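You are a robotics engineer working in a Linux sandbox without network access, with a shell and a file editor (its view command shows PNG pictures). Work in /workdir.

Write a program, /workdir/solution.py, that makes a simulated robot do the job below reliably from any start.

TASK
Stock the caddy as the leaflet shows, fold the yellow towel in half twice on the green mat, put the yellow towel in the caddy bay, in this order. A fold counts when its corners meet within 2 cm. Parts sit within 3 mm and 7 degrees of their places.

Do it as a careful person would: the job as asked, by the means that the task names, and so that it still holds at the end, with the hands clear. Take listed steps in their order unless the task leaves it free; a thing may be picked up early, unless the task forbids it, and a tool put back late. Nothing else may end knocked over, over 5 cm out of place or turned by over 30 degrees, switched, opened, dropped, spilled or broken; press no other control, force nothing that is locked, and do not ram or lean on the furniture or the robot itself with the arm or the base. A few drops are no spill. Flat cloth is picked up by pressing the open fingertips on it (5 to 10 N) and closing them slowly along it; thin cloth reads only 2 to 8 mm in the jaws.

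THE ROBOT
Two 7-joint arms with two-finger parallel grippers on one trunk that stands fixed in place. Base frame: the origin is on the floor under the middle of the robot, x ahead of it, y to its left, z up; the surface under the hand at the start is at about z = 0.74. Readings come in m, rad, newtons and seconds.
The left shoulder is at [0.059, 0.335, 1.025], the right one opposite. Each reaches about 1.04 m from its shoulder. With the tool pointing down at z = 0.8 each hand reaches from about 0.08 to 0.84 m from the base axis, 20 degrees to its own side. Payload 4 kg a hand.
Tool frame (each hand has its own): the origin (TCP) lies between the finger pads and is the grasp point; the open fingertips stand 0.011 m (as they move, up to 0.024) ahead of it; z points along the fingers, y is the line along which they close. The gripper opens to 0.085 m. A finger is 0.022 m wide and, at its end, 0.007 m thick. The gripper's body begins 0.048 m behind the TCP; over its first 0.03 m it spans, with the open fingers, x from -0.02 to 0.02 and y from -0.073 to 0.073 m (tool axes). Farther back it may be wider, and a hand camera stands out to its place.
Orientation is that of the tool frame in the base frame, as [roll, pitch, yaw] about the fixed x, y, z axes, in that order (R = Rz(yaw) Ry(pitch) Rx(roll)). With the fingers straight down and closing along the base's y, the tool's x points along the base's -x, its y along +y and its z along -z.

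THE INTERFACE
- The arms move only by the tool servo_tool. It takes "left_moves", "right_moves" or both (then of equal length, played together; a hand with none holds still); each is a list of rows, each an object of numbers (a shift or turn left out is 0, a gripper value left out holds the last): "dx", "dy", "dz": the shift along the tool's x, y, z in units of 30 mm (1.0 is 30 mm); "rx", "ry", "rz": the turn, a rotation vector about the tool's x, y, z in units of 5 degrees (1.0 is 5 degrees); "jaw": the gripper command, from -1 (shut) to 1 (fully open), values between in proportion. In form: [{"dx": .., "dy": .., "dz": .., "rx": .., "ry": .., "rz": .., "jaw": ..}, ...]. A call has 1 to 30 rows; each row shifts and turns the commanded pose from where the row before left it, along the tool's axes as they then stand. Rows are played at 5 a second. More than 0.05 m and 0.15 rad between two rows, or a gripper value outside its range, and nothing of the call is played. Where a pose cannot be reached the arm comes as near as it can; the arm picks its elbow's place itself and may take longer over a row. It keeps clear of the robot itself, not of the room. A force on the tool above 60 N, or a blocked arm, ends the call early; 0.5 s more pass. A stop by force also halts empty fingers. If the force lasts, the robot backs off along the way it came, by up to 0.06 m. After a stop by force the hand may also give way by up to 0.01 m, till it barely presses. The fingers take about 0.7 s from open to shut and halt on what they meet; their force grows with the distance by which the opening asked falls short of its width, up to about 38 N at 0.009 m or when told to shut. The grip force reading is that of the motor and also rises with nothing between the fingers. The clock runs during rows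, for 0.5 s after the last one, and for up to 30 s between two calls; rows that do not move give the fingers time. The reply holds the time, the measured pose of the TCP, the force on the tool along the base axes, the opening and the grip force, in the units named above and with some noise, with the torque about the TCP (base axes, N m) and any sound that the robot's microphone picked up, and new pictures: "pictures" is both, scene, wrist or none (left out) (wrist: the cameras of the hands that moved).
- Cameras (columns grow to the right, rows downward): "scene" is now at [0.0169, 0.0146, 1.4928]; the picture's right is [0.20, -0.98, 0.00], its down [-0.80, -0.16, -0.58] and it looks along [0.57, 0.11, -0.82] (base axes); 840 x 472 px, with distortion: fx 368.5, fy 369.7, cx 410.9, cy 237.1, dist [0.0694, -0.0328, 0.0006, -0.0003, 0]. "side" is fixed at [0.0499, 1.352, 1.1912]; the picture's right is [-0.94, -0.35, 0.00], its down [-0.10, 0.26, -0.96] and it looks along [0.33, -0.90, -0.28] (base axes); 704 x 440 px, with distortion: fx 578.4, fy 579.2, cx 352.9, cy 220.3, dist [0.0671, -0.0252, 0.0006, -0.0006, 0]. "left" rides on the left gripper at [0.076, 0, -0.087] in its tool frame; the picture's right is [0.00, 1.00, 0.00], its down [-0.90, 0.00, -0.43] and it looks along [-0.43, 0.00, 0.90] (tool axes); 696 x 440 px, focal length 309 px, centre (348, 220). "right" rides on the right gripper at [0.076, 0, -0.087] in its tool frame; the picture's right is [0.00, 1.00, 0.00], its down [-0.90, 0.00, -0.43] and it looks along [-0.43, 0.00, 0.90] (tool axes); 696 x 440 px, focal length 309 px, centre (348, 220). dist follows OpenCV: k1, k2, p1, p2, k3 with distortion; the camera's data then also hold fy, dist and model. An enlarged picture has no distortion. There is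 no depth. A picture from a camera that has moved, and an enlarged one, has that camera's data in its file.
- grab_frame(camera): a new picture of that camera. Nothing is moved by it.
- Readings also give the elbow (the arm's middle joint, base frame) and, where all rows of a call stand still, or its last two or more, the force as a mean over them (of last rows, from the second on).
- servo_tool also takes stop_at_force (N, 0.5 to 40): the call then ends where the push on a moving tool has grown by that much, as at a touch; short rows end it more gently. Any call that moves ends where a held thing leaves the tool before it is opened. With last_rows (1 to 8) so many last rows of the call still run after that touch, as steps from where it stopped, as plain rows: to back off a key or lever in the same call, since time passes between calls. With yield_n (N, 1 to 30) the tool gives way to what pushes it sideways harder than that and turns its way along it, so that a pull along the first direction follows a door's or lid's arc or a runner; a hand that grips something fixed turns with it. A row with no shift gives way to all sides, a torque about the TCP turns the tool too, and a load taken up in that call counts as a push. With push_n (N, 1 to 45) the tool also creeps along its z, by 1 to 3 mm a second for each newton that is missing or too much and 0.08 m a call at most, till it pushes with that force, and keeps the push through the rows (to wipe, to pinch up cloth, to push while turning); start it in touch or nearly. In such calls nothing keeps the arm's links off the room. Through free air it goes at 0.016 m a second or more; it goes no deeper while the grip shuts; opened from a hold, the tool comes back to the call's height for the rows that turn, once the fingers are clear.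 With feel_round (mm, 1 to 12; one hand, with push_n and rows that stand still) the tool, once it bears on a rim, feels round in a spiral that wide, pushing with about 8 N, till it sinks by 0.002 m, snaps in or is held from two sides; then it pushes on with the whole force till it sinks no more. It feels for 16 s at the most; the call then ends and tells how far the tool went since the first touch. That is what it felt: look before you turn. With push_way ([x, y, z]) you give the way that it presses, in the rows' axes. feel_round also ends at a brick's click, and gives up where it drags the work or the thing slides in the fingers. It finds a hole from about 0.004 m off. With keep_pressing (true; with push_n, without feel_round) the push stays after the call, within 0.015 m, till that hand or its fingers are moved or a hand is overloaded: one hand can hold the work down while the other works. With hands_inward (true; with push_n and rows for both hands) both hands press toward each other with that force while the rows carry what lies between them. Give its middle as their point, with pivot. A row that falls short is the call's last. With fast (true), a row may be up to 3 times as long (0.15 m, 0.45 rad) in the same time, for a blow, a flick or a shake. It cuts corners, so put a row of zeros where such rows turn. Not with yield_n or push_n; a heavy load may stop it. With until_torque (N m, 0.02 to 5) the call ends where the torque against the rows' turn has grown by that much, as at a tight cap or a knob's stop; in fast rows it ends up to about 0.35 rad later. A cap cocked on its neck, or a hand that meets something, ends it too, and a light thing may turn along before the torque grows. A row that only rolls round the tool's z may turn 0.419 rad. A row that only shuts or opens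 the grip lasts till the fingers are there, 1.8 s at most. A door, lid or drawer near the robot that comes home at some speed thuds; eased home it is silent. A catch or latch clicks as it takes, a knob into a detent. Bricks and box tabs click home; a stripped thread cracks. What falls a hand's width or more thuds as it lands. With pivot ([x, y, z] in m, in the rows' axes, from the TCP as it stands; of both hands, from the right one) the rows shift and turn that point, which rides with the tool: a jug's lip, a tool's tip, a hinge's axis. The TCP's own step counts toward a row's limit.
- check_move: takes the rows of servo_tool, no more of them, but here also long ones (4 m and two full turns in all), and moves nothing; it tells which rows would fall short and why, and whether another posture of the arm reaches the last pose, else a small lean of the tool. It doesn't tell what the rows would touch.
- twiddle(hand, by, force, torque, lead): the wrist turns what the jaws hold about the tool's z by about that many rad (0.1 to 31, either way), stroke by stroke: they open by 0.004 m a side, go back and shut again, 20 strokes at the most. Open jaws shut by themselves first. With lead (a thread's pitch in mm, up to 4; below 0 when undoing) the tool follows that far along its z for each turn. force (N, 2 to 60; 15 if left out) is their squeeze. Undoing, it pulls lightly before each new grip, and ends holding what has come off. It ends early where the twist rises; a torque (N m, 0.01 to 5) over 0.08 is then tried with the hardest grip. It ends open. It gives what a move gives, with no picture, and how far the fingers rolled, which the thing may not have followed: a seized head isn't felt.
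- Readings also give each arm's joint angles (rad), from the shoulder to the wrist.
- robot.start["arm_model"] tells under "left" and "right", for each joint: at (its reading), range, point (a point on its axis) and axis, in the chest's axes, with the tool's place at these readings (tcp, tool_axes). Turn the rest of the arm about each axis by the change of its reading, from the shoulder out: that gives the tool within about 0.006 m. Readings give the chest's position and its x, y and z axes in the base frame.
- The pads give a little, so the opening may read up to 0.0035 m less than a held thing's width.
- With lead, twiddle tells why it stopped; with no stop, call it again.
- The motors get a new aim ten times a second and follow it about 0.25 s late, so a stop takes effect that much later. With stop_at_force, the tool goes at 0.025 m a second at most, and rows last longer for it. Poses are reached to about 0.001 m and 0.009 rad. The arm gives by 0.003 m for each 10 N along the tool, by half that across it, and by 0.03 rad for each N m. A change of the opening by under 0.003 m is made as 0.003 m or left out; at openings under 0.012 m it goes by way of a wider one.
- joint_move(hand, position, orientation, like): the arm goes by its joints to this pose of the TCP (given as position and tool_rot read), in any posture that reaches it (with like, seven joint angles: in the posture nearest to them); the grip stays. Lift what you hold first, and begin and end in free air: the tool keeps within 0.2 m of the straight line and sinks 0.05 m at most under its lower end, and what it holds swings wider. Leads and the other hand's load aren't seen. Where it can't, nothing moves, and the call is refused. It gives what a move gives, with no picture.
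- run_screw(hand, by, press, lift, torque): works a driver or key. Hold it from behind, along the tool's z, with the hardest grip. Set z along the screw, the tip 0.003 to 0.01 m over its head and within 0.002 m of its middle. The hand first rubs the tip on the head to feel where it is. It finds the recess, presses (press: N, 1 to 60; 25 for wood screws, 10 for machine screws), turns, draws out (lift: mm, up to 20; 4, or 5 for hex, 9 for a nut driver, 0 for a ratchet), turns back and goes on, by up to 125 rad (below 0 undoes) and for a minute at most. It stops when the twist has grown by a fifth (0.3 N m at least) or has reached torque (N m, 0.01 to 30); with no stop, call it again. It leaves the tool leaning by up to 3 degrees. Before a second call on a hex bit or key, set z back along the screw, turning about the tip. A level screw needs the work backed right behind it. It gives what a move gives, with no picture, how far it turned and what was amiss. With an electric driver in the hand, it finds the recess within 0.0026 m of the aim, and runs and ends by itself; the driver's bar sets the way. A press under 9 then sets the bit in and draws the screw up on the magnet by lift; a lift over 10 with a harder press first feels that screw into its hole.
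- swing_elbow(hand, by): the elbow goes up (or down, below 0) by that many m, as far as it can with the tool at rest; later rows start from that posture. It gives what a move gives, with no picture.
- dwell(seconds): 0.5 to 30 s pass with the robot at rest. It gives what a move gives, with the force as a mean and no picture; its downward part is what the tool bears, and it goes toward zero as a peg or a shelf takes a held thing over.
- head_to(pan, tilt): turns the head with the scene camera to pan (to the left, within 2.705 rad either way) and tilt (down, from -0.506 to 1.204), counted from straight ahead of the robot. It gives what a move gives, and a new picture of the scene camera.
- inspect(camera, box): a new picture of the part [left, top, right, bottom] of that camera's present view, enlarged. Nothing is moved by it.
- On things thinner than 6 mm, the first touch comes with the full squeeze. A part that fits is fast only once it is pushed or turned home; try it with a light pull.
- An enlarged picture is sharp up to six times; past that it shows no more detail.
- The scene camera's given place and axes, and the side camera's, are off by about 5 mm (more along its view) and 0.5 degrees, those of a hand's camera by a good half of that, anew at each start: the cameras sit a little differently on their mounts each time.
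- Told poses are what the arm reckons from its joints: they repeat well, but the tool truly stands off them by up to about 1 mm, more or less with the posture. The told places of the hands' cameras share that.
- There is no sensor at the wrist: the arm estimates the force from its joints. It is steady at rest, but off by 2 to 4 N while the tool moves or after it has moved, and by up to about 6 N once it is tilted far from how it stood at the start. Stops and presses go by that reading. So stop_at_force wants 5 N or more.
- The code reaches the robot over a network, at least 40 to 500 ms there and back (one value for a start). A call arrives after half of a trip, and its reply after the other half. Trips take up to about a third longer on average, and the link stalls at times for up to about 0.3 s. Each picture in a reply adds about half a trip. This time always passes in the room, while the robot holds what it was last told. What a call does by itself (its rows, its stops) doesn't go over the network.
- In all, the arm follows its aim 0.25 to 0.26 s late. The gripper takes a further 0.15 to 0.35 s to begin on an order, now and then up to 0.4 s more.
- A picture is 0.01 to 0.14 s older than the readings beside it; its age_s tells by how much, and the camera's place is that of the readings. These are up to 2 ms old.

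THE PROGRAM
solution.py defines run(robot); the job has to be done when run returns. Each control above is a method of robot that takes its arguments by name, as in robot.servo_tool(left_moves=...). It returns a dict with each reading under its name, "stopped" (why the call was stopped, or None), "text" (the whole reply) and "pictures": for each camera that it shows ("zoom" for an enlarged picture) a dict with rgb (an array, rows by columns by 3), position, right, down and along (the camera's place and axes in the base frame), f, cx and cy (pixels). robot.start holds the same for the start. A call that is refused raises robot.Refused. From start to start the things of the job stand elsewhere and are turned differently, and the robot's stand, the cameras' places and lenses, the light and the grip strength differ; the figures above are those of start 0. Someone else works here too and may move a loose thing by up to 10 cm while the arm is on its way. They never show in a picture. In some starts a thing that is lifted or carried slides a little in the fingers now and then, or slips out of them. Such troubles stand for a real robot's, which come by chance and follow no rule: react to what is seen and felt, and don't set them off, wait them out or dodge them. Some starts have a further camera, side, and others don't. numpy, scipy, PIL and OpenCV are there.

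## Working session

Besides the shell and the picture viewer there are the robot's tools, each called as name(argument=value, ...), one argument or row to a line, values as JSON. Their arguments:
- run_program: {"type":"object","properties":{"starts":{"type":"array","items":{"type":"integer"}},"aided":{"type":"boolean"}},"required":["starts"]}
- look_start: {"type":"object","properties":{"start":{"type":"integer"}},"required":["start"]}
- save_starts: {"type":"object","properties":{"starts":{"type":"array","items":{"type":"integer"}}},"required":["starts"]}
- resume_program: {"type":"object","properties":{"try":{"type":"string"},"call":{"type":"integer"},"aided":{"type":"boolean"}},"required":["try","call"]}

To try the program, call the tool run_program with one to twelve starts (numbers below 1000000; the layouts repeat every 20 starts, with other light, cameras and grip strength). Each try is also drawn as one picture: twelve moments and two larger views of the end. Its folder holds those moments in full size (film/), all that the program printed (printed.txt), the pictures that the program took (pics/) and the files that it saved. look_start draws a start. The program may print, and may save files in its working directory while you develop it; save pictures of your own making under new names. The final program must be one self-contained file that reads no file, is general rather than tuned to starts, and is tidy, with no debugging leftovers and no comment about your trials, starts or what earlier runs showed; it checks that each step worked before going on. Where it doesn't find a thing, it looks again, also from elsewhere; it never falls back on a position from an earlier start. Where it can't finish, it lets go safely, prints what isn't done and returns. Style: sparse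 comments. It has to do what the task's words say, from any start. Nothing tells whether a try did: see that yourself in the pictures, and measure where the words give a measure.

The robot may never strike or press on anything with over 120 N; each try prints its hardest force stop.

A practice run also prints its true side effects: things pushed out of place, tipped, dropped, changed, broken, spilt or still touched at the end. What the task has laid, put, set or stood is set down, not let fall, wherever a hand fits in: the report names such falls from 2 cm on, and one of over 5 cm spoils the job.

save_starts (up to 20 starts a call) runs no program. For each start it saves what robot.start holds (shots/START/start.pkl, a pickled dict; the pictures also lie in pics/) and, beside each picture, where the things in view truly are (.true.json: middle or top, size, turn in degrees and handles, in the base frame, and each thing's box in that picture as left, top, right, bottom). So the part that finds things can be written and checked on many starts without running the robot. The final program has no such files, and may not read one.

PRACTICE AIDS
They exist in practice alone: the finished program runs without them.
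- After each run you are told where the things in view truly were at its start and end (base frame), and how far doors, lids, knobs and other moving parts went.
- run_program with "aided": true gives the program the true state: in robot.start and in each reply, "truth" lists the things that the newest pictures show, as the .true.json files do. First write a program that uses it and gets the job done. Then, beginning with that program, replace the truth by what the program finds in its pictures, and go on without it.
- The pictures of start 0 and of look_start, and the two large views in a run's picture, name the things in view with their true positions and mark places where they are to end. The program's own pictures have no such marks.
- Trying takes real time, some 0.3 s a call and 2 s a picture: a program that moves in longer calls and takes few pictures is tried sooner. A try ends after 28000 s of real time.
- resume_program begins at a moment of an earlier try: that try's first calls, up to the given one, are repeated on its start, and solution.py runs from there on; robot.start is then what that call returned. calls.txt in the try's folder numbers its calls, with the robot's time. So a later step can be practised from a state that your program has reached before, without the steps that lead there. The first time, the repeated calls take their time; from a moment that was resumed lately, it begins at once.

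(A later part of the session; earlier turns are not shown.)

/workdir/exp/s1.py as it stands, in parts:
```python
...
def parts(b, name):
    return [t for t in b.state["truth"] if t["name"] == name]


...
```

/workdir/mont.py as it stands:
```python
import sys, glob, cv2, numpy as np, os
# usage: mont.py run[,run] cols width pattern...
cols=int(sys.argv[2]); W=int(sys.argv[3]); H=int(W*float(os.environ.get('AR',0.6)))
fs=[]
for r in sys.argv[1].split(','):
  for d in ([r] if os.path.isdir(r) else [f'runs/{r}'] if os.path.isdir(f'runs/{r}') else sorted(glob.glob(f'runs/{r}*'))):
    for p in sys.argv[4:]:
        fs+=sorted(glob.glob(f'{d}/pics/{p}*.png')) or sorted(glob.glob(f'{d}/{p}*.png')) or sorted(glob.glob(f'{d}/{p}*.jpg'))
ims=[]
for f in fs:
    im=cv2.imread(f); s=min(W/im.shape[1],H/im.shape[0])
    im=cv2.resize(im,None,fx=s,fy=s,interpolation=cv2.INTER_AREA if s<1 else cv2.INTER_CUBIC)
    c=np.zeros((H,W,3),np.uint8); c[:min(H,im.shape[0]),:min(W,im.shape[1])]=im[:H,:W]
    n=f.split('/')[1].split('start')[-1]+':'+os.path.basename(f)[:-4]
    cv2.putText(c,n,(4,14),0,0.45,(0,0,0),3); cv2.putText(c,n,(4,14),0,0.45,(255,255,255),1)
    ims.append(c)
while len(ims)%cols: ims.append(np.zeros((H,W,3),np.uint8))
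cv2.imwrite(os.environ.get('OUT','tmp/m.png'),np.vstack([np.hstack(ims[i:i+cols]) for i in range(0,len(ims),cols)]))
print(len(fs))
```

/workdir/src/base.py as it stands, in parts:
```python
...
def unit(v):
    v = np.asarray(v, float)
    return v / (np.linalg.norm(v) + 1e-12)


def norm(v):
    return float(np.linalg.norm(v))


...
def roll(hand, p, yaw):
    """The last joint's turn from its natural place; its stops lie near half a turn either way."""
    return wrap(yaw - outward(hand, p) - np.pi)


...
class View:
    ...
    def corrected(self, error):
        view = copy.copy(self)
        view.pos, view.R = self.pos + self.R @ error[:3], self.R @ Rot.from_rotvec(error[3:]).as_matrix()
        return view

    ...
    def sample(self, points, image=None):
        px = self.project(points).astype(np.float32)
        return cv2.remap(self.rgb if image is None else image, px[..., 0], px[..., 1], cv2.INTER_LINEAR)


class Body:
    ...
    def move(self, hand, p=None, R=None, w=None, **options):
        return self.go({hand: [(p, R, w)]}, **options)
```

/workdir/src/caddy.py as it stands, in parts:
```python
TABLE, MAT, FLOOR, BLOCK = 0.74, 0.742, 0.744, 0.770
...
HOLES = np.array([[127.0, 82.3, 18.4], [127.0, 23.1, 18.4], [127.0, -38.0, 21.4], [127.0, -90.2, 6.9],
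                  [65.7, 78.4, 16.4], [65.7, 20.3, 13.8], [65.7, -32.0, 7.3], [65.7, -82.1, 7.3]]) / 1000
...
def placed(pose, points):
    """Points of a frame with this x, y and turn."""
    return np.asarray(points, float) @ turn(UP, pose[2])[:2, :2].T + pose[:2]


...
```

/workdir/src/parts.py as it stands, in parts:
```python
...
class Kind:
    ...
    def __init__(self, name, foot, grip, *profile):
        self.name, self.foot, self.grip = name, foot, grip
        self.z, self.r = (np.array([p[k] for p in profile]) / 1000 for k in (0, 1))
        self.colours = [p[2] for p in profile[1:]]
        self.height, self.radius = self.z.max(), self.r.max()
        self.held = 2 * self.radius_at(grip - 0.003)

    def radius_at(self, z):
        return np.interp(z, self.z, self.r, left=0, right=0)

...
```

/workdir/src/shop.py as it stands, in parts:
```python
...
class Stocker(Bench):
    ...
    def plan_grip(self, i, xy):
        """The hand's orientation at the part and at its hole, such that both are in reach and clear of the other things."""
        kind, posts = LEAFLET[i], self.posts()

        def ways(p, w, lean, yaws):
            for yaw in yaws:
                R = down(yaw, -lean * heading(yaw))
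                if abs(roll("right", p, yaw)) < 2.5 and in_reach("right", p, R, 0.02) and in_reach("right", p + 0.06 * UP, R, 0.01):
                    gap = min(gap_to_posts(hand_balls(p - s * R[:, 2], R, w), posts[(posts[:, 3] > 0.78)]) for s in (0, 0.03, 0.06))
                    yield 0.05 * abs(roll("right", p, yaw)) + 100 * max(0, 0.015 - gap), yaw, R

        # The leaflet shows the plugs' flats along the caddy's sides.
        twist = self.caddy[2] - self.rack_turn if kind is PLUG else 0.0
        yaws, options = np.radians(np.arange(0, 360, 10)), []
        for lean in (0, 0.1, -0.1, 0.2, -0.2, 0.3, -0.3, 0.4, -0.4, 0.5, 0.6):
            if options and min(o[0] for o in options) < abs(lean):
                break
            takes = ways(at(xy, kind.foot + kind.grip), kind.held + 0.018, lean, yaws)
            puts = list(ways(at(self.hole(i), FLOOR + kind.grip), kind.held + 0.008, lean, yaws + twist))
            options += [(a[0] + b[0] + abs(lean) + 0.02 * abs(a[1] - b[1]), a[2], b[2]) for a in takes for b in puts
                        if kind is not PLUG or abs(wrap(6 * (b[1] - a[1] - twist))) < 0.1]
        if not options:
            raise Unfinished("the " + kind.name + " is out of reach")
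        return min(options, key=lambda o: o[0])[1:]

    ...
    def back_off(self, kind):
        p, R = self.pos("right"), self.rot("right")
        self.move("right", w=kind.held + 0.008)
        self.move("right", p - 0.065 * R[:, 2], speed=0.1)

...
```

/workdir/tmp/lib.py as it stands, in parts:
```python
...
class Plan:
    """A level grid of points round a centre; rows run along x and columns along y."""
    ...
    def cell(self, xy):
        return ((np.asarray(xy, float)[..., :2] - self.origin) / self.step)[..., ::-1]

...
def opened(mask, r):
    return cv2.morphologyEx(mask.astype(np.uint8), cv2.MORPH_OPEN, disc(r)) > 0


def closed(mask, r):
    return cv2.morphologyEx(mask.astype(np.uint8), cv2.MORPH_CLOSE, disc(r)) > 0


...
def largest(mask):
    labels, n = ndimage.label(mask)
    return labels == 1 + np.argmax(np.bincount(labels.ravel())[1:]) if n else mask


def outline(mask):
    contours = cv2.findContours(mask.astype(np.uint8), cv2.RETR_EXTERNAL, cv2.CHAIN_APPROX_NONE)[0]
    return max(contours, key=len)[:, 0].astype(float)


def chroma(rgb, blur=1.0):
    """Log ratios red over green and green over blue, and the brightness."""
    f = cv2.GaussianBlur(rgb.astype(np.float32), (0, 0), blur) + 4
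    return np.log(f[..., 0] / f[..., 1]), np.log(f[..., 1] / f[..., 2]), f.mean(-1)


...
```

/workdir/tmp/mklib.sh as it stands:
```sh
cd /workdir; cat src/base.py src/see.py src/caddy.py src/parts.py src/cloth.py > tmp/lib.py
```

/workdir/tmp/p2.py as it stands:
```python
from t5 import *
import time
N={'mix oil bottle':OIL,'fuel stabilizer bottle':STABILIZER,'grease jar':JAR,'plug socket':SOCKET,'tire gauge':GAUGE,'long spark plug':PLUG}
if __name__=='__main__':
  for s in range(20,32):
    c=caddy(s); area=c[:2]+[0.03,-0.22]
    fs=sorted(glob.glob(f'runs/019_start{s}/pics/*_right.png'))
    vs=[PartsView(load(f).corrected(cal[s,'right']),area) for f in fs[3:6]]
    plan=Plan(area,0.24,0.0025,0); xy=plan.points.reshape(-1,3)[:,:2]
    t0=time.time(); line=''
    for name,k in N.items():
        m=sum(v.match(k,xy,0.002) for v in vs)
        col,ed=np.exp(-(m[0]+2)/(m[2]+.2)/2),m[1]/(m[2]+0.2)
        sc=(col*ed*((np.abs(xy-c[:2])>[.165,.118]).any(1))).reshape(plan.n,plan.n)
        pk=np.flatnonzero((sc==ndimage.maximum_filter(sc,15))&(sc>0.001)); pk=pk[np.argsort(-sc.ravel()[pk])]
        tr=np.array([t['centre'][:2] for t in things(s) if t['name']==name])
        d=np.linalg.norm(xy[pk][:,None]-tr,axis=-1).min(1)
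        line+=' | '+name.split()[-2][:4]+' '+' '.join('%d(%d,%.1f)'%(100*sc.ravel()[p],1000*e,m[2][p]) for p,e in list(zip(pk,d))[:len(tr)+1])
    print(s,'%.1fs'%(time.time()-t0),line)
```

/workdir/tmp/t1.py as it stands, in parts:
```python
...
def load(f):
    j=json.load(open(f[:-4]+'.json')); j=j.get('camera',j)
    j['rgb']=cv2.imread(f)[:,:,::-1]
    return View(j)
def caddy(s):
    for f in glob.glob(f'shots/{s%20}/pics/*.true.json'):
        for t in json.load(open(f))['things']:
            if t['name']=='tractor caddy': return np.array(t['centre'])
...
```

run_program(
  starts=[32,33],
  aided=true,
)

```text
start 32: the program ran to its end; ended at 211 s after 135 calls; force stops 0; side effects: none; picture: runs/020_start32/film.png
truly, at the start (base frame, m): mix oil bottle middle [0.355, -0.372, 0.789], turned -84.0 degrees; mix oil bottle middle [0.738, -0.331, 0.789], turned 152.0 degrees; fuel stabilizer bottle middle [0.506, -0.375, 0.796], turned -2.0 degrees; grease jar middle [0.436, -0.479, 0.769], turned 3.0 degrees; plug socket middle [0.535, -0.501, 0.771], turned 54.0 degrees; long spark plug middle [0.41, -0.332, 0.787], turned 0.0 degrees; long spark plug middle [0.41, -0.38, 0.787], turned 0.0 degrees; tire gauge middle [0.41, -0.428, 0.808], turned 0.0 degrees; yellow towel middle [0.663, 0.183, 0.761], its own corners [[0.639, 0.202, 0.743], [0.62, 0.084, 0.779], [0.623, 0.076, 0.777], [0.774, 0.221, 0.742]], 31% lying open; green mat top [0.55, 0.185, 0.742], turned -90.0 degrees; caddy bay top [0.469, -0.16, 0.744], turned -90.0 degrees; tractor caddy middle [0.525, -0.16, 0.757], turned -90.0 degrees
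truly, at the end (base frame, m): mix oil bottle middle [0.652, -0.136, 0.793], turned -14.0 degrees; mix oil bottle middle [0.653, -0.078, 0.793], turned 122.0 degrees; fuel stabilizer bottle middle [0.652, -0.198, 0.8], turned 58.0 degrees; grease jar middle [0.592, -0.082, 0.773], turned 33.0 degrees; plug socket middle [0.59, -0.139, 0.775], turned 34.0 degrees; long spark plug middle [0.591, -0.241, 0.787], turned 30.0 degrees; long spark plug middle [0.592, -0.191, 0.787], turned -29.0 degrees; tire gauge middle [0.652, -0.251, 0.807], turned -39.0 degrees; yellow towel middle [0.663, 0.183, 0.761], its own corners [[0.639, 0.202, 0.743], [0.62, 0.084, 0.779], [0.623, 0.076, 0.777], [0.774, 0.221, 0.742]], 31% lying open; green mat top [0.55, 0.185, 0.742], turned -90.0 degrees; caddy bay top [0.469, -0.16, 0.744], turned -90.0 degrees; tractor caddy middle [0.525, -0.16, 0.757], turned -90.0 degrees; starter pawl box middle [0.45, 0.55, 0.75], turned 7.0 degrees

start 33: the program ran to its end; ended at 216 s after 135 calls; force stops 0; side effects: none; picture: runs/020_start33/film.png
truly, at the start (base frame, m): mix oil bottle middle [0.686, -0.32, 0.789], turned -102.0 degrees; mix oil bottle middle [0.589, -0.294, 0.789], turned 42.0 degrees; fuel stabilizer bottle middle [0.514, -0.267, 0.796], turned 135.0 degrees; grease jar middle [0.602, -0.408, 0.769], turned -112.0 degrees; plug socket middle [0.793, -0.2, 0.771], turned 53.0 degrees; long spark plug middle [0.46, -0.232, 0.787], turned 0.0 degrees; long spark plug middle [0.46, -0.28, 0.787], turned 0.0 degrees; tire gauge middle [0.46, -0.328, 0.808], turned 0.0 degrees; yellow towel middle [0.616, 0.33, 0.766], its own corners [[0.593, 0.331, 0.743], [0.633, 0.222, 0.764], [0.55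, 0.28, 0.761], [0.674, 0.384, 0.744]], 21% lying open; green mat top [0.6, 0.285, 0.742], turned -90.0 degrees; caddy bay top [0.519, -0.06, 0.744], turned -90.0 degrees; tractor caddy middle [0.575, -0.06, 0.757], turned -90.0 degrees
truly, at the end (base frame, m): mix oil bottle middle [0.703, -0.037, 0.793], turned -42.0 degrees; mix oil bottle middle [0.701, 0.021, 0.793], turned 62.0 degrees; fuel stabilizer bottle middle [0.703, -0.097, 0.8], turned -175.0 degrees; grease jar middle [0.642, 0.018, 0.773], turned -82.0 degrees; plug socket middle [0.641, -0.039, 0.775], turned 58.0 degrees; long spark plug middle [0.641, -0.143, 0.787], turned 30.0 degrees; long spark plug middle [0.642, -0.091, 0.787], turned -30.0 degrees; tire gauge middle [0.699, -0.153, 0.808], turned 38.0 degrees; yellow towel middle [0.616, 0.33, 0.766], its own corners [[0.593, 0.331, 0.743], [0.633, 0.222, 0.764], [0.55, 0.28, 0.761], [0.674, 0.384, 0.744]], 21% lying open; green mat top [0.6, 0.285, 0.742], turned -90.0 degrees; caddy bay top [0.519, -0.06, 0.744], turned -90.0 degrees; starter pawl box middle [0.5, 0.65, 0.75], turned 7.0 degrees; tractor caddy middle [0.575, -0.06, 0.757], turned -90.0 degrees
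```

```bash
cd /workdir; cat runs/020_start33/log.txt | cut -c1-220; grep TRUE runs/020_start32/log.txt
```

```text
cal left [574, -60, 2] [ 1.1 -0.3  0.4  0.4  1.5  0.5]
cal right [575, -60, 4] [ 0.6 -0.8 -4.5  1.3 -0.3 -0.2]
loose [('grea', [603, -407]), ('oil ', [589, -293]), ('oil ', [687, -318]), ('spar', [460, -280]), ('stab', [514, -266]), ('spar', [460, -231]), ('tire', [460, -328]), ('plug', [792, -198])]
== 0 oil bottle 40.9 [[-170.0, 6.0], [-150.0, 6.0]]
   top oil bottle [590, -293] 0.19
   near [ 590.  -292.7] 0.29 0.20
   shut 0.0357 [-0.1  0.1  0.8] [0, -1, 0]
   holes {1: [-0.4, -0.3], 2: [-0.2, -1.0], 3: [-0.4, -1.7]}
   in [0, 0, 0] [-0.6 -0.7  3.6] 0.0357
   stands [0.8 0.8] 0.16
== 1 oil bottle 71.7 [[180.0, 0.0], [-120.0, 0.0]]
   top oil bottle [687, -319] 0.18
   near [ 687.3 -319.2] 0.30 0.22
   shut 0.0357 [-0.4 -0.5  0.7] [0, 0, 0]
   holes {4: [0.5, 0.6]}
   in [1, 0, 0] [-1.5 -1.2  3.6] 0.0357
   stands [1.  1.5] 0.07
== 2 stabilizer bottle 92.4 [[-170.0, 0.0], [-120.0, 0.0]]
   top stabilizer bottle [514, -266] 0.27
   near [ 514.3 -266. ] 0.31 0.18
   shut 0.042 [ 0.2 -0.8 -0.3] [-1, 0, 0]
   holes {4: [0.0, -0.1], 5: [-0.3, 0.1], 6: [-0.3, 0.3]}
   in [0, 0, 0] [-0.2 -1.4  3.1] 0.042
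   stands [0.8 1. ] 0.07
== 3 tire gauge 113.5 [[-130.0, 0.0], [-90.0, 0.0]]
   top tire gauge [460, -327] 0.12
   near [ 460.3 -327. ] 0.25 0.20
   shut 0.0129 [-0.2 -0.8 -0.1] [-1, 0, 1]
   holes {5: [-0.3, -0.3], 6: [-0.3, -0.0], 7: [-0.1, -0.0]}
   in [0, 0, 1] [-1.1 -0.1  5.4] 0.0129
   stands [-0.7  0.5] 0.13
== 4 grease jar 135.2 [[170.0, 0.0], [-160.0, 0.0]]
   top grease jar [604, -407] 0.27
   near [ 603.5 -407.2] 0.42 0.26
   shut 0.0333 [ 0.6 -0.7  1.1] [-1, 1, 0]
   holes {5: [0.4, 0.1], 6: [0.5, 0.0], 7: [0.5, -0.6]}
   in [0, 0, 0] [-0.9 -1.4  4.4] 0.0333
   stands [ 0.5 -0. ] 0.12
== 5 plug socket 155.6 [[140.0, 11.0], [140.0, 11.0]]
   top plug socket [794, -200] 0.13
   near [ 793.8 -199.7] 0.22 0.15
   shut 0.0267 [-0.1 -0.5  1.2] [0, 0, 0]
   holes {6: [0.1, 0.6], 7: [0.2, 0.5]}
   in [0, 0, 1] [ 0.1 -0.2  3.1] 0.0267
   stands [0.3 0.3] 0.19
== 6 spark plug 175.2 [[-120.0, 0.0], [-150.0, 0.0]]
   top spark plug [460, -279] 0.28
   near [ 460.3 -279.2] 0.34 0.17
   shut 0.012 [-0.3 -0.9  0.2] [-1, 0, 1]
   holes {6: [-0.4, 0.3], 7: [-0.4, 0.1]}
   in [1, 0, 0] [-0.3 -0.9  4.2] 0.012
   stands [1.5 1. ] 0.16
== 7 spark plug 195.4 [[-170.0, 6.0], [-140.0, 6.0]]
   top spark plug [460, -231] 0.27
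   near [ 460. -231.] 0.36 0.19
   shut 0.0117 [-0.1 -1.4  0.7] [0, 0, 0]
   holes {7: [-0.7, -0.5]}
   in [0, 0, 0] [ 0.  -0.3  1.5] 0.0117
   stands [0.5 0. ] 0.20
TRUE mix oil bott 1 [1, 0] 0.744 0 
TRUE mix oil bott 0 [-1, -1] 0.744 0 
TRUE fuel stabili 2 [1, 1] 0.744 0 
TRUE grease jar 4 [1, 0] 0.744 0 
TRUE plug socket 5 [0, 1] 0.744 0 
TRUE long spark p 7 [0, -1] 0.744 0 30.0
TRUE long spark p 6 [1, 1] 0.744 0 -30.0
TRUE tire gauge 3 [-3, -3] 0.744 5 
TRUE starter pawl 4 [-141, 632] 0.74 0 
TRUE mix oil bott 1 [0, 1] 0.744 0 
TRUE mix oil bott 0 [1, 0] 0.744 0 
TRUE fuel stabili 2 [0, 0] 0.744 0 
TRUE grease jar 4 [1, 0] 0.744 0 
TRUE plug socket 5 [-1, 1] 0.744 0 
TRUE long spark p 7 [0, 1] 0.744 0 30.0
TRUE long spark p 6 [1, 1] 0.744 0 -29.0
TRUE tire gauge 3 [0, -1] 0.744 0 
TRUE starter pawl 4 [-141, 632] 0.74 0 
```

```bash
cd /workdir; ls runs/020_start33/pics/*right.png | tail -20 | xargs -n1 basename | tr '\n' ' '; python3 mont.py 020_start33 4 500 $(ls runs/020_start33/pics/*right.png | tail -18 | xargs -n1 basename | sed 's/.png//' | awk 'NR%4==1||NR%4==2')
```

```text
081_right.png 083_right.png 090_right.png 096_right.png 098_right.png 100_right.png 106_right.png 112_right.png 114_right.png 117_right.png 123_right.png 128_right.png 131_right.png 133_right.png 139_right.png 144_right.png 146_right.png 149_right.png 154_right.png 160_right.png 10
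```

View /workdir/tmp/m.png

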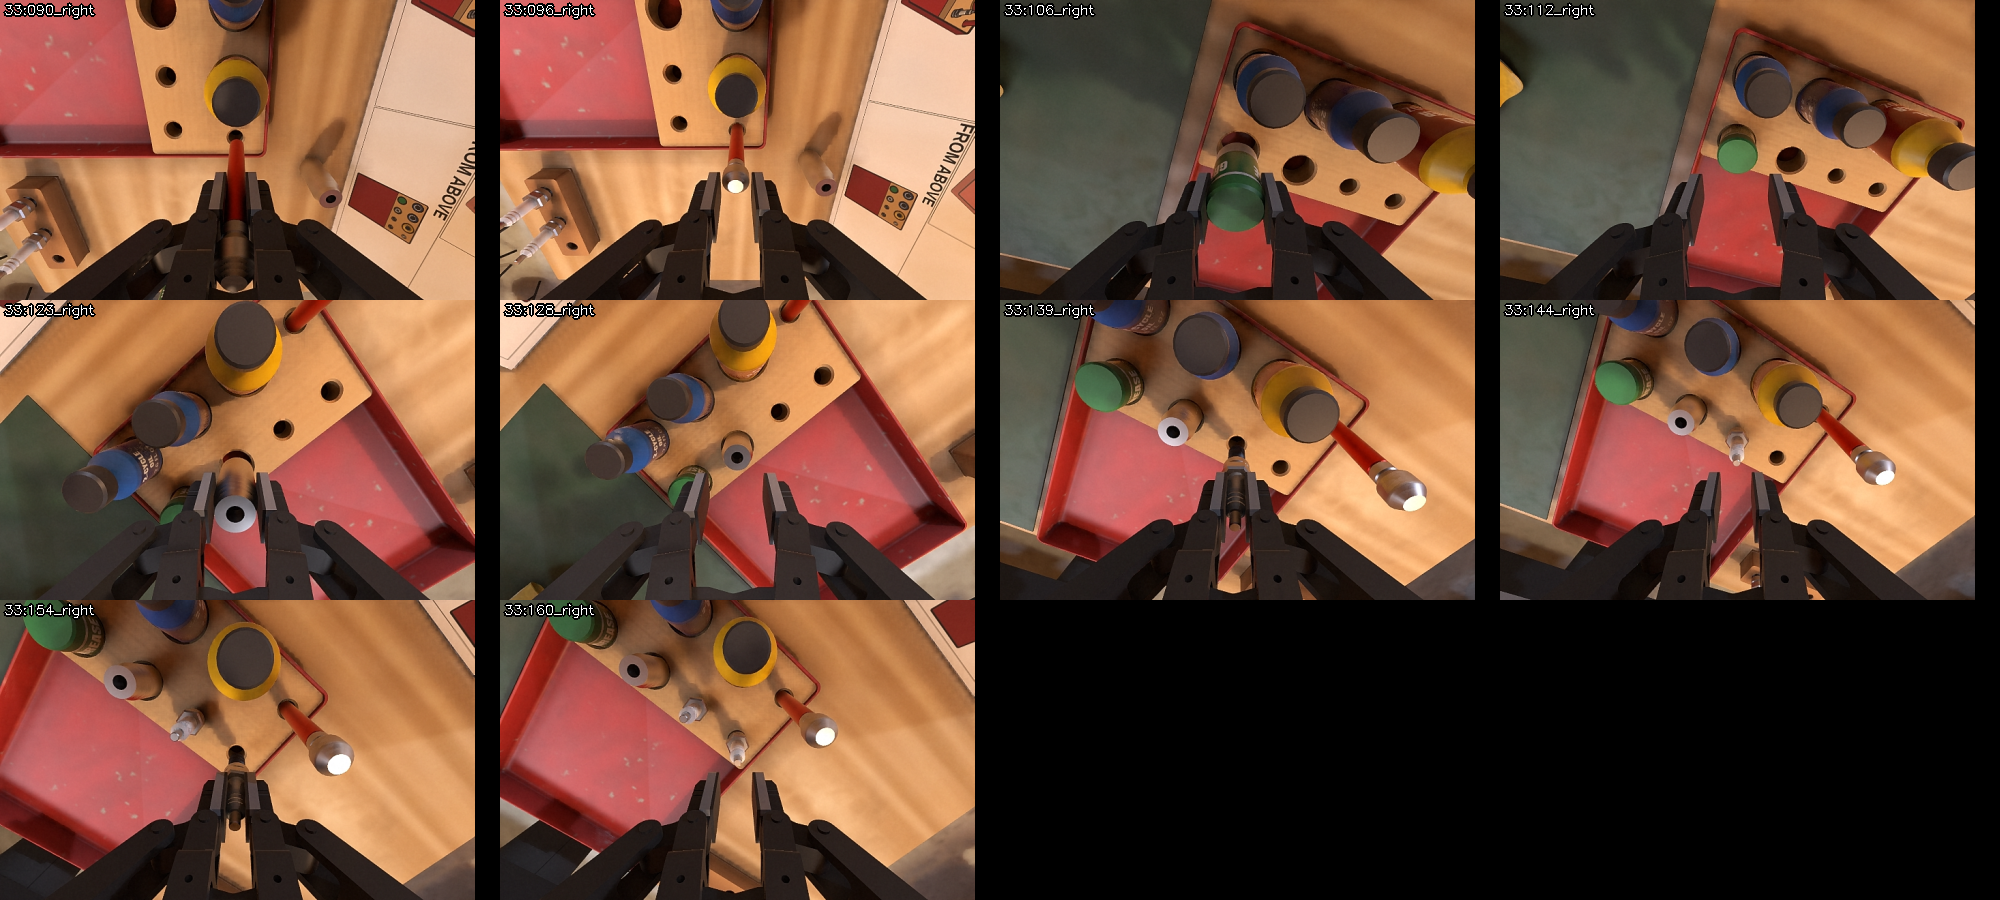

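```bash
cd /workdir; sh tmp/mklib.sh; cat > tmp/p4.py <<'E'
from p2 import *
err=np.array([0.6,-0.8,-4.5,1.3,-0.3,-0.2])/1000
pose=np.array([.575,-.06,0]); h=placed(pose,HOLES[3,:2])
ims=[]
for n in ('096','098','139','144','154','160'):
    v=load(f'runs/020_start33/pics/{n}_right.png').corrected(err)
    im=v.sample(Plan(h,0.025,0.0002,FLOOR+.127).points)[::-1,::-1,::-1].copy()
    cv2.circle(im,(125,125),25,(255,0,0),1); ims.append(im)
cv2.imwrite('tmp/m.png',np.hstack(ims))
E
python3 tmp/p4.py
```

```text
(no output)
```

View /workdir/tmp/m.png

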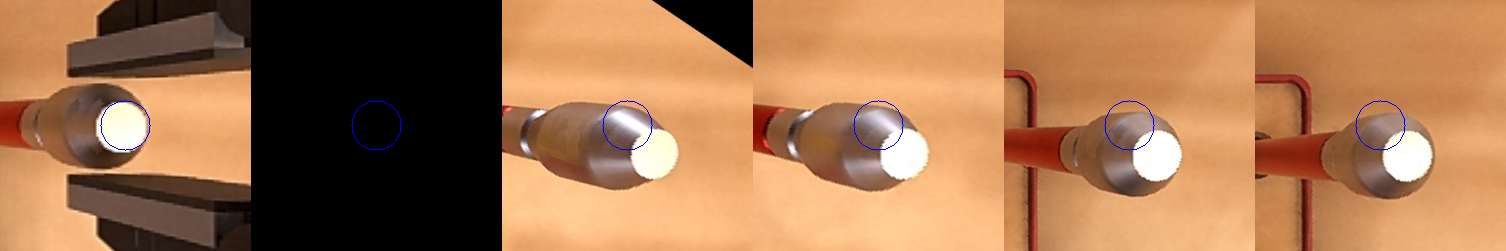

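```bash
cd /workdir; python3 - <<'E'
s=open('src/shop.py').read()
s=s.replace('''        self.move("right", w=kind.held + 0.008)
        self.move("right", p - 0.065 * R[:, 2], speed=0.1)''','''        self.move("right", w=kind.freed)
        self.move("right", p - max(0.065, kind.height - kind.grip + 0.045) * R[:, 2], speed=0.1)''')
s=s.replace("kind.held + 0.008, lean","kind.freed, lean").replace("kind.held + 0.018","kind.freed + 0.008")
open('src/shop.py','w').write(s)
s=open('src/parts.py').read()
s=s.replace("        self.held = 2 * self.radius_at(grip - 0.003)\n","        self.held = 2 * self.radius_at(grip - 0.003)\n        self.freed = max(self.held, 2 * self.r[self.z > grip].max()) + 0.01\n")
open('src/parts.py','w').write(s)
E
ls runs | tr '\n' ' '; AR=1 python3 mont.py 014 7 280 it0 it1 it2 it3 it4 it5 it6 | tail -1; ls runs/014*/it*.jpg | wc -l
```

```text
002_start5 003_start5 004_start0 004_start3 004_start5 005_start0 005_start1 005_start2 005_start3 005_start4 005_start5 005_start6 005_start7 006_start3 007_start3 008_start3 009_start3 010_start0 010_start1 010_start10 010_start11 010_start2 010_start3 010_start4 010_start5 010_start6 010_start7 010_start8 010_start9 011_start9 012_start9 013_start0 014_start0 014_start1 014_start10 014_start11 014_start2 014_start3 014_start4 014_start5 014_start6 014_start7 014_start8 014_start9 015_start9 016_start9 017_start9 018_start9 019_start20 019_start21 019_start22 019_start23 019_start24 019_start25 019_start26 019_start27 019_start28 019_start29 019_start30 019_start31 020_start32 020_start33 72
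88
```

View /workdir/tmp/m.png

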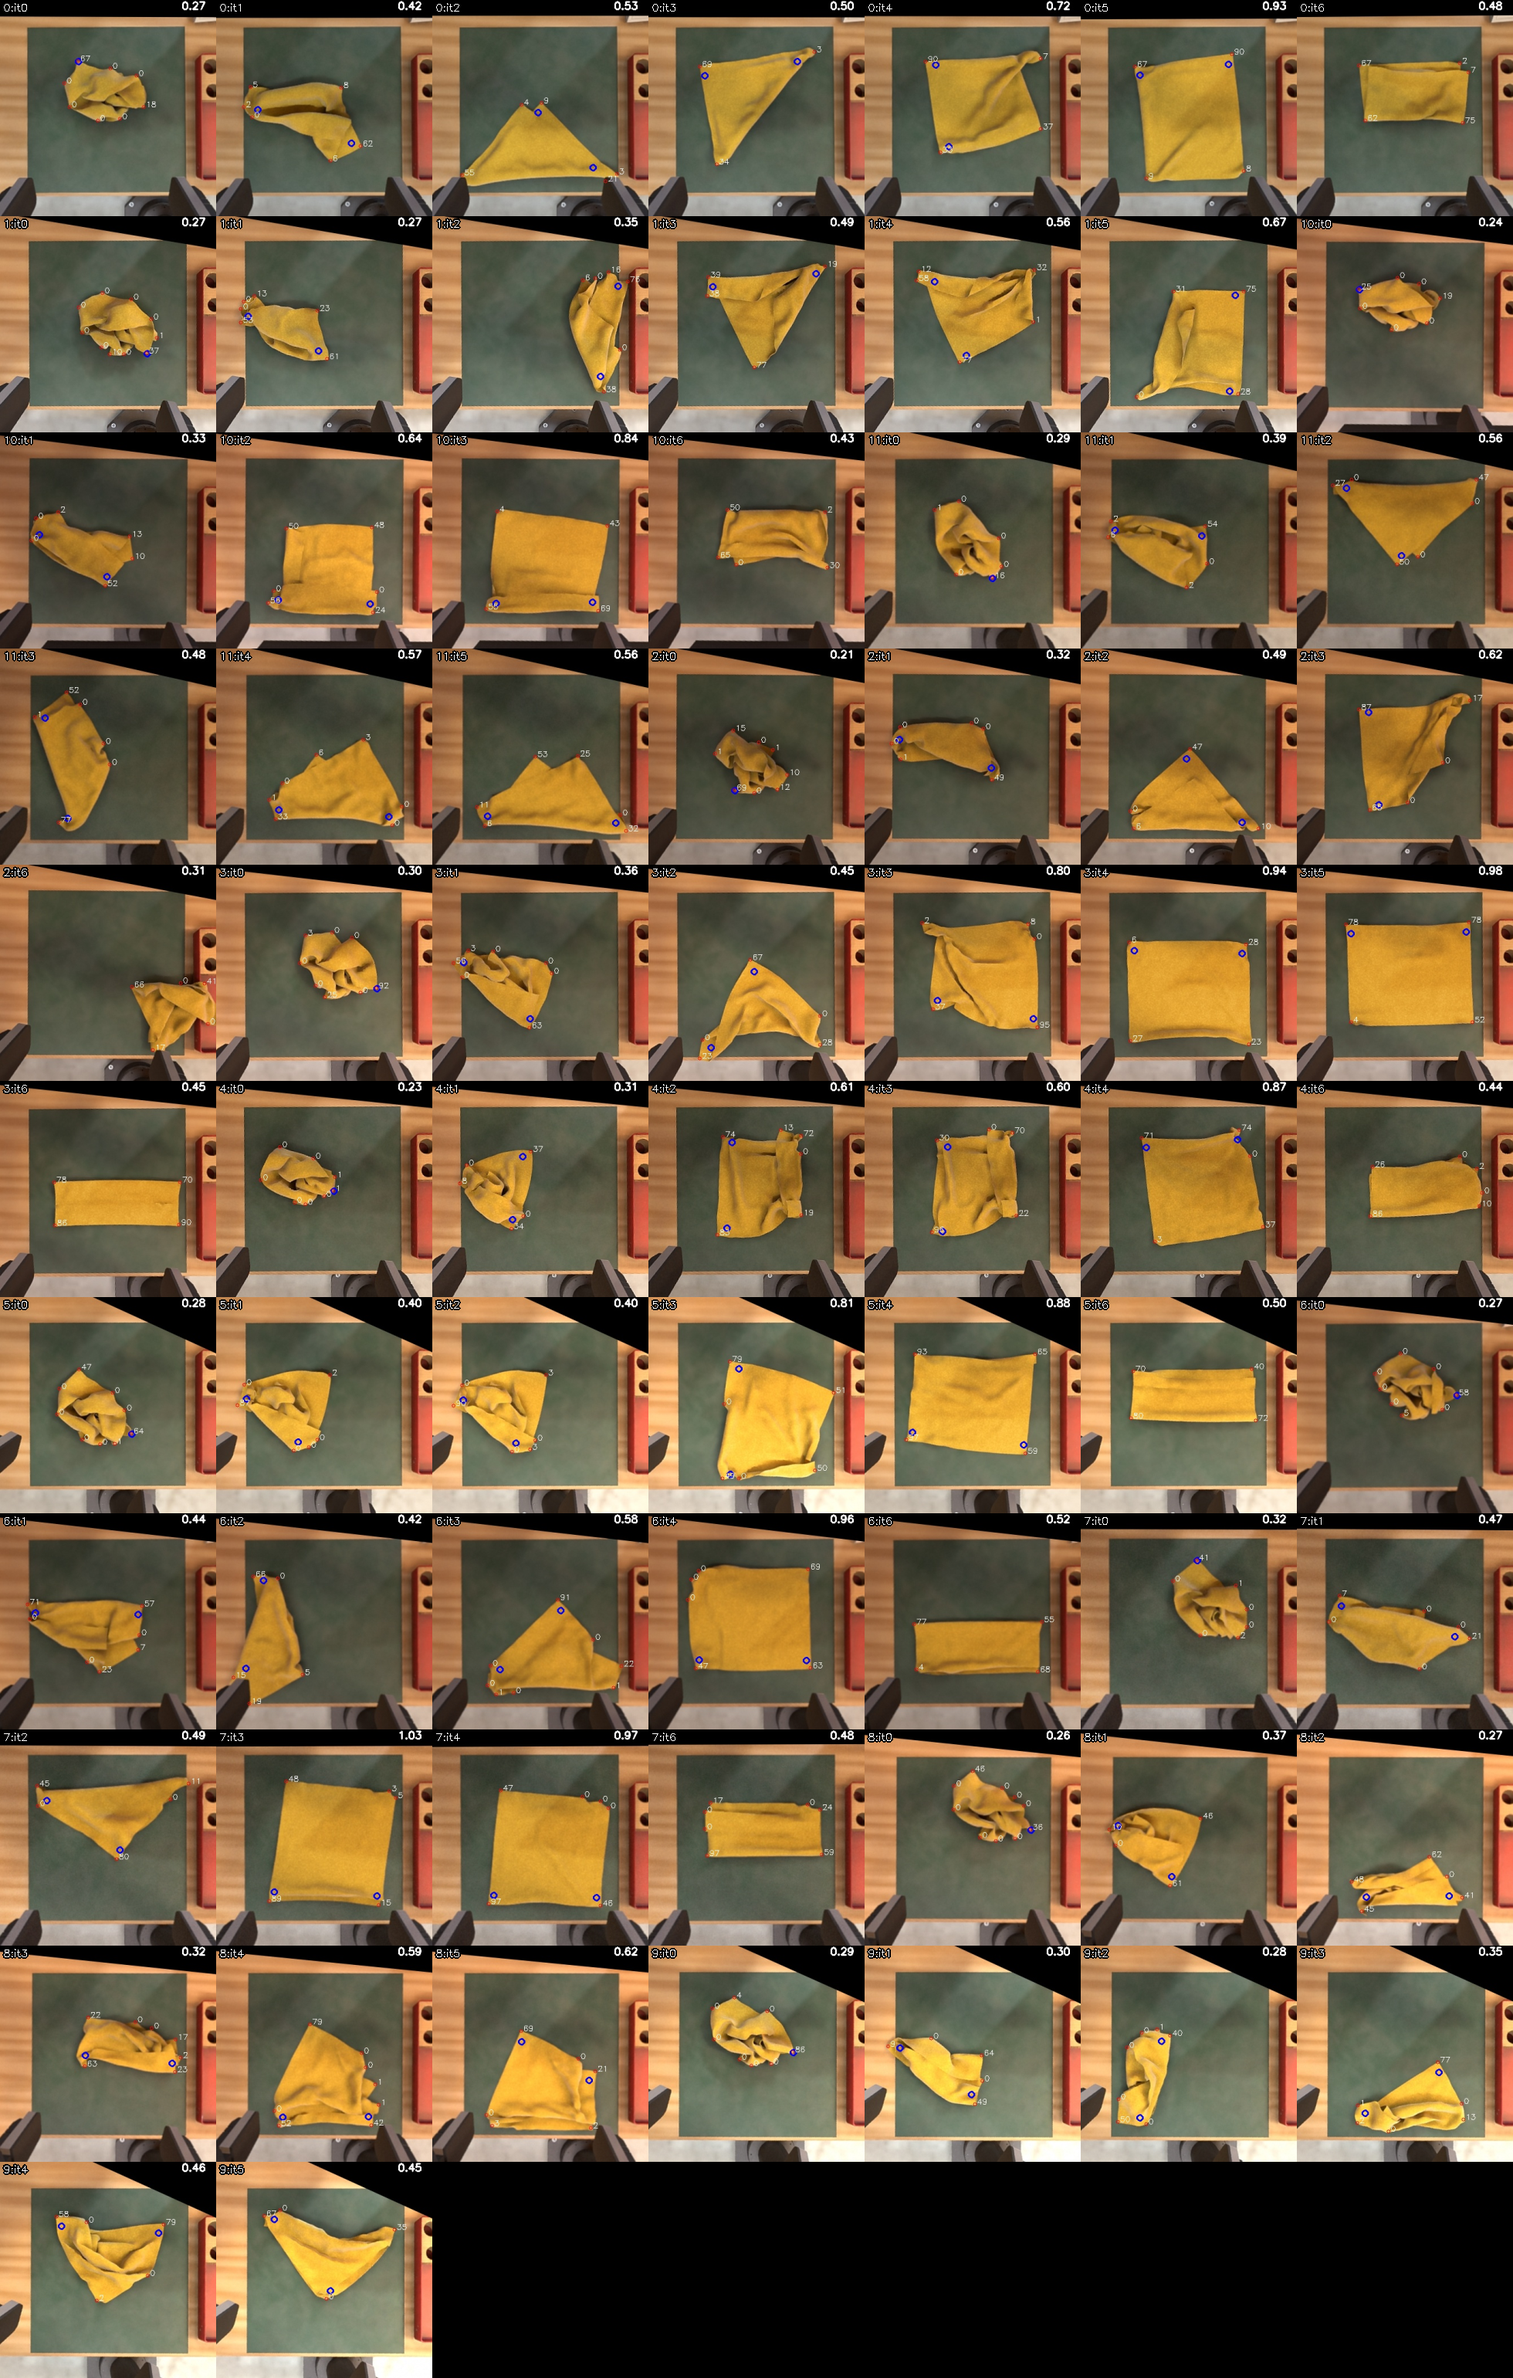

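```bash
cd /workdir; cat > src/cloth.py <<'E'


MAT_HALF = np.array([0.22, 0.21])
SIDE = 0.305


def left_of(v):
    return np.array([-v[1], v[0]])


def find_mat(view):
    """The middle of the green mat, and how well it matches."""
    plan = Plan((0.55, 0.2), 0.55, 0.004, MAT)
    rg, _, light = chroma(view.sample(plan.points), 0.6)
    green = np.clip((0.1 - rg) / 0.08, 0, 1) * (light > 15)
    offset = np.abs(Plan((0, 0), 0.26, plan.step, 0).points[..., :2]) - MAT_HALF
    inner, outer = ((offset.max(-1) // 0.03 == k).astype(np.float32) for k in (-1, 0))
    score = cv2.filter2D(green, -1, inner / inner.sum() - outer / outer.sum(), borderType=cv2.BORDER_CONSTANT)
    return plan.points.reshape(-1, 3)[score.argmax(), :2], float(score.max())


class Cloth:
    """The towel's outline on a level plan, anticlockwise in steps of 2 mm; within masks what may belong to it."""

    def __init__(self, view, mat, plan, within=True):
        self.plan = plan
        around = Plan(mat, 0.19, 0.004, MAT)
        rg, gb, light = chroma(view.sample(around.points), 0.5)
        green = (light > 15) & (rg < np.percentile(rg[light > 15], 10) + 0.06)
        mat_rg, mat_gb = np.median(rg[green]), np.median(gb[green])
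        rg, gb, self.light = chroma(view.sample(plan.points))
        rg, gb = rg - mat_rg, gb - mat_gb
        on_mat = (np.abs(plan.points[..., :2] - mat) < MAT_HALF - 0.015).all(-1)
        yellow = (gb > 0.42) & (rg > 0.12) & (rg < 0.65) | on_mat & (rg > 0.18) & (gb > 0.15)
        self.mask = ndimage.binary_fill_holes(largest(closed(opened(yellow & within, 2), 2)))
        self.area = self.mask.sum() * plan.step ** 2
        self.found = self.area > 0.0006
        if not self.found:
            return
        self.depth = ndimage.distance_transform_edt(self.mask) * plan.step
        rim = ndimage.gaussian_filter1d(plan.xy(outline(self.mask)), 1.5, axis=0, mode="wrap")
        if np.sum(rim[:, 0] * np.roll(rim[:, 1], -1) - rim[:, 1] * np.roll(rim[:, 0], -1)) < 0:
            rim = rim[::-1]
        run = np.r_[0, np.cumsum(np.linalg.norm(np.diff(rim, axis=0), axis=1))]
        self.rim = np.c_[tuple(np.interp(np.arange(0, run[-1], 0.002), run, c) for c in rim.T)]
        self.centre = plan.points[self.mask][:, :2].mean(0)

    def inside(self, xy):
        c = self.plan.cell(xy)
        return ndimage.map_coordinates(self.depth, [c[..., 1], c[..., 0]], order=1)

    def bend(self, k):
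        """The left turn of the outline at each point, between chords of k points."""
        a, b = self.rim - np.roll(self.rim, k, 0), np.roll(self.rim, -k, 0) - self.rim
        return np.arctan2(a[:, 0] * b[:, 1] - a[:, 1] * b[:, 0], (a * b).sum(1))

    def tips(self):
        """Points that stick out: index on the outline, and how much each is like a free corner."""
        near, mid, far = self.bend(6), self.bend(14), self.bend(30)
        both = near + mid
        peaks = np.flatnonzero((both == ndimage.maximum_filter1d(both, 21, mode="wrap")) & (both > 0.7))
        odd = ((near - 1.4) ** 2 + (mid - 1.5) ** 2 + (far - 1.55) ** 2) / 0.35 ** 2
        return [(i, float(np.exp(-odd[i] / 2))) for i in peaks]

    def inward(self, i):
        n = len(self.rim)
        return left_of(unit(self.rim[(i + 14) % n] - self.rim[i - 14]))

    def stray(self, i, j):
        """How far the outline from i on to j strays from a straight line."""
        part = np.roll(self.rim, -i, 0)[:(j - i) % len(self.rim) + 1]
        return float(np.abs((part - part[0]) @ left_of(unit(part[-1] - part[0]))).max())

    def farthest(self, way, near=None, reach=1.0):
        """The point of the outline that lies farthest this way, within reach of near; None if there is none."""
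        rim = self.rim[np.linalg.norm(self.rim - (self.centre if near is None else near), axis=1) < reach] if self.found else []
        return rim[np.argmax(rim @ way)] if len(rim) else None

    def edge_before(self, xy, inward):
        """Where a fingertip that slides inward through xy first meets the cloth."""
        along, aside = (self.rim - xy) @ inward, (self.rim - xy) @ left_of(inward)
        lane = (np.abs(aside) < 0.011) & (along > -0.04) & (along < 0.02)
        return xy + inward * (along[lane].min() if lane.any() else -0.008)

    def foothold(self, corner, closing, w):
        """The point nearest to the corner at which both fingertips rest on cloth."""
        grid = corner + np.mgrid[-0.07:0.07:0.002, -0.07:0.07:0.002].reshape(2, -1).T
        tips = np.array([s * (w / 2 + 0.003) * closing + t * left_of(closing) for s in (-1, 1) for t in (-0.007, 0.007)])
        lack = np.maximum(0.003 - self.inside(grid[:, None] + tips), 0).sum(1)
        return grid[np.argmin(np.linalg.norm(grid - corner, axis=1) + 12 * lack)]
E
sh tmp/mklib.sh; cat > tmp/c1.py <<'E'
from t1 import *
for s in range(20):
    v=load(glob.glob(f'shots/{s}/pics/*scene.png')[0]); c=caddy(s)
    xy,q=find_mat(v); print(s,c[:2],((xy-c[:2]-[.025,.345])*1000).round(),round(q,2),end=' | ')
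    if s<12:
        v=load(sorted(glob.glob(f'runs/014_start{s}/pics/*left.png'))[1]); xy,q=find_mat(v); print(((xy-c[:2]-[.025,.345])*1000).round(),round(q,2),end='')
    print()
E
python3 tmp/c1.py
```

```text
0 [ 0.575 -0.01 ] [-6.  1.] 0.67 | [-6.  5.] 0.78
1 [ 0.625 -0.11 ] [8. 1.] 0.69 | [0. 1.] 0.84
2 [ 0.575 -0.11 ] [  6. -11.] 0.68 | [2. 1.] 0.73
3 [ 0.475 -0.06 ] [ 2. -9.] 0.73 | [-2. -5.] 0.71
4 [ 0.525 -0.06 ] [4. 3.] 0.78 | [ 0. -1.] 0.74
5 [ 0.475 -0.21 ] [-10.   5.] 0.74 | [ 6. -3.] 0.72
6 [ 0.475 -0.06 ] [-14.  -1.] 0.77 | [-6. -5.] 0.71
7 [ 0.475 -0.01 ] [ 2. -3.] 0.84 | [-2.  1.] 0.81
8 [ 0.525 -0.06 ] [-4. 11.] 0.83 | [ 4. -9.] 0.58
9 [ 0.475 -0.21 ] [-2. 13.] 0.79 | [-2. -3.] 0.74
10 [ 0.425 -0.06 ] [-4. -1.] 0.88 | [ 0. -1.] 0.75
11 [ 0.475 -0.11 ] [-2.  5.] 0.81 | [-2. -7.] 0.79
12 [ 0.525 -0.16 ] [ 0. -1.] 0.76 | 
13 [ 0.575 -0.06 ] [-6.  3.] 0.6 | 
14 [ 0.525 -0.16 ] [0. 7.] 0.75 | 
15 [ 0.475 -0.11 ] [-2. -7.] 0.82 | 
16 [ 0.575 -0.06 ] [  2. -13.] 0.63 | 
17 [ 0.575 -0.06 ] [10.  3.] 0.83 | 
18 [ 0.475 -0.16 ] [-2. -9.] 0.6 | 
19 [ 0.475 -0.11 ] [-6.  9.] 0.74 | 
```

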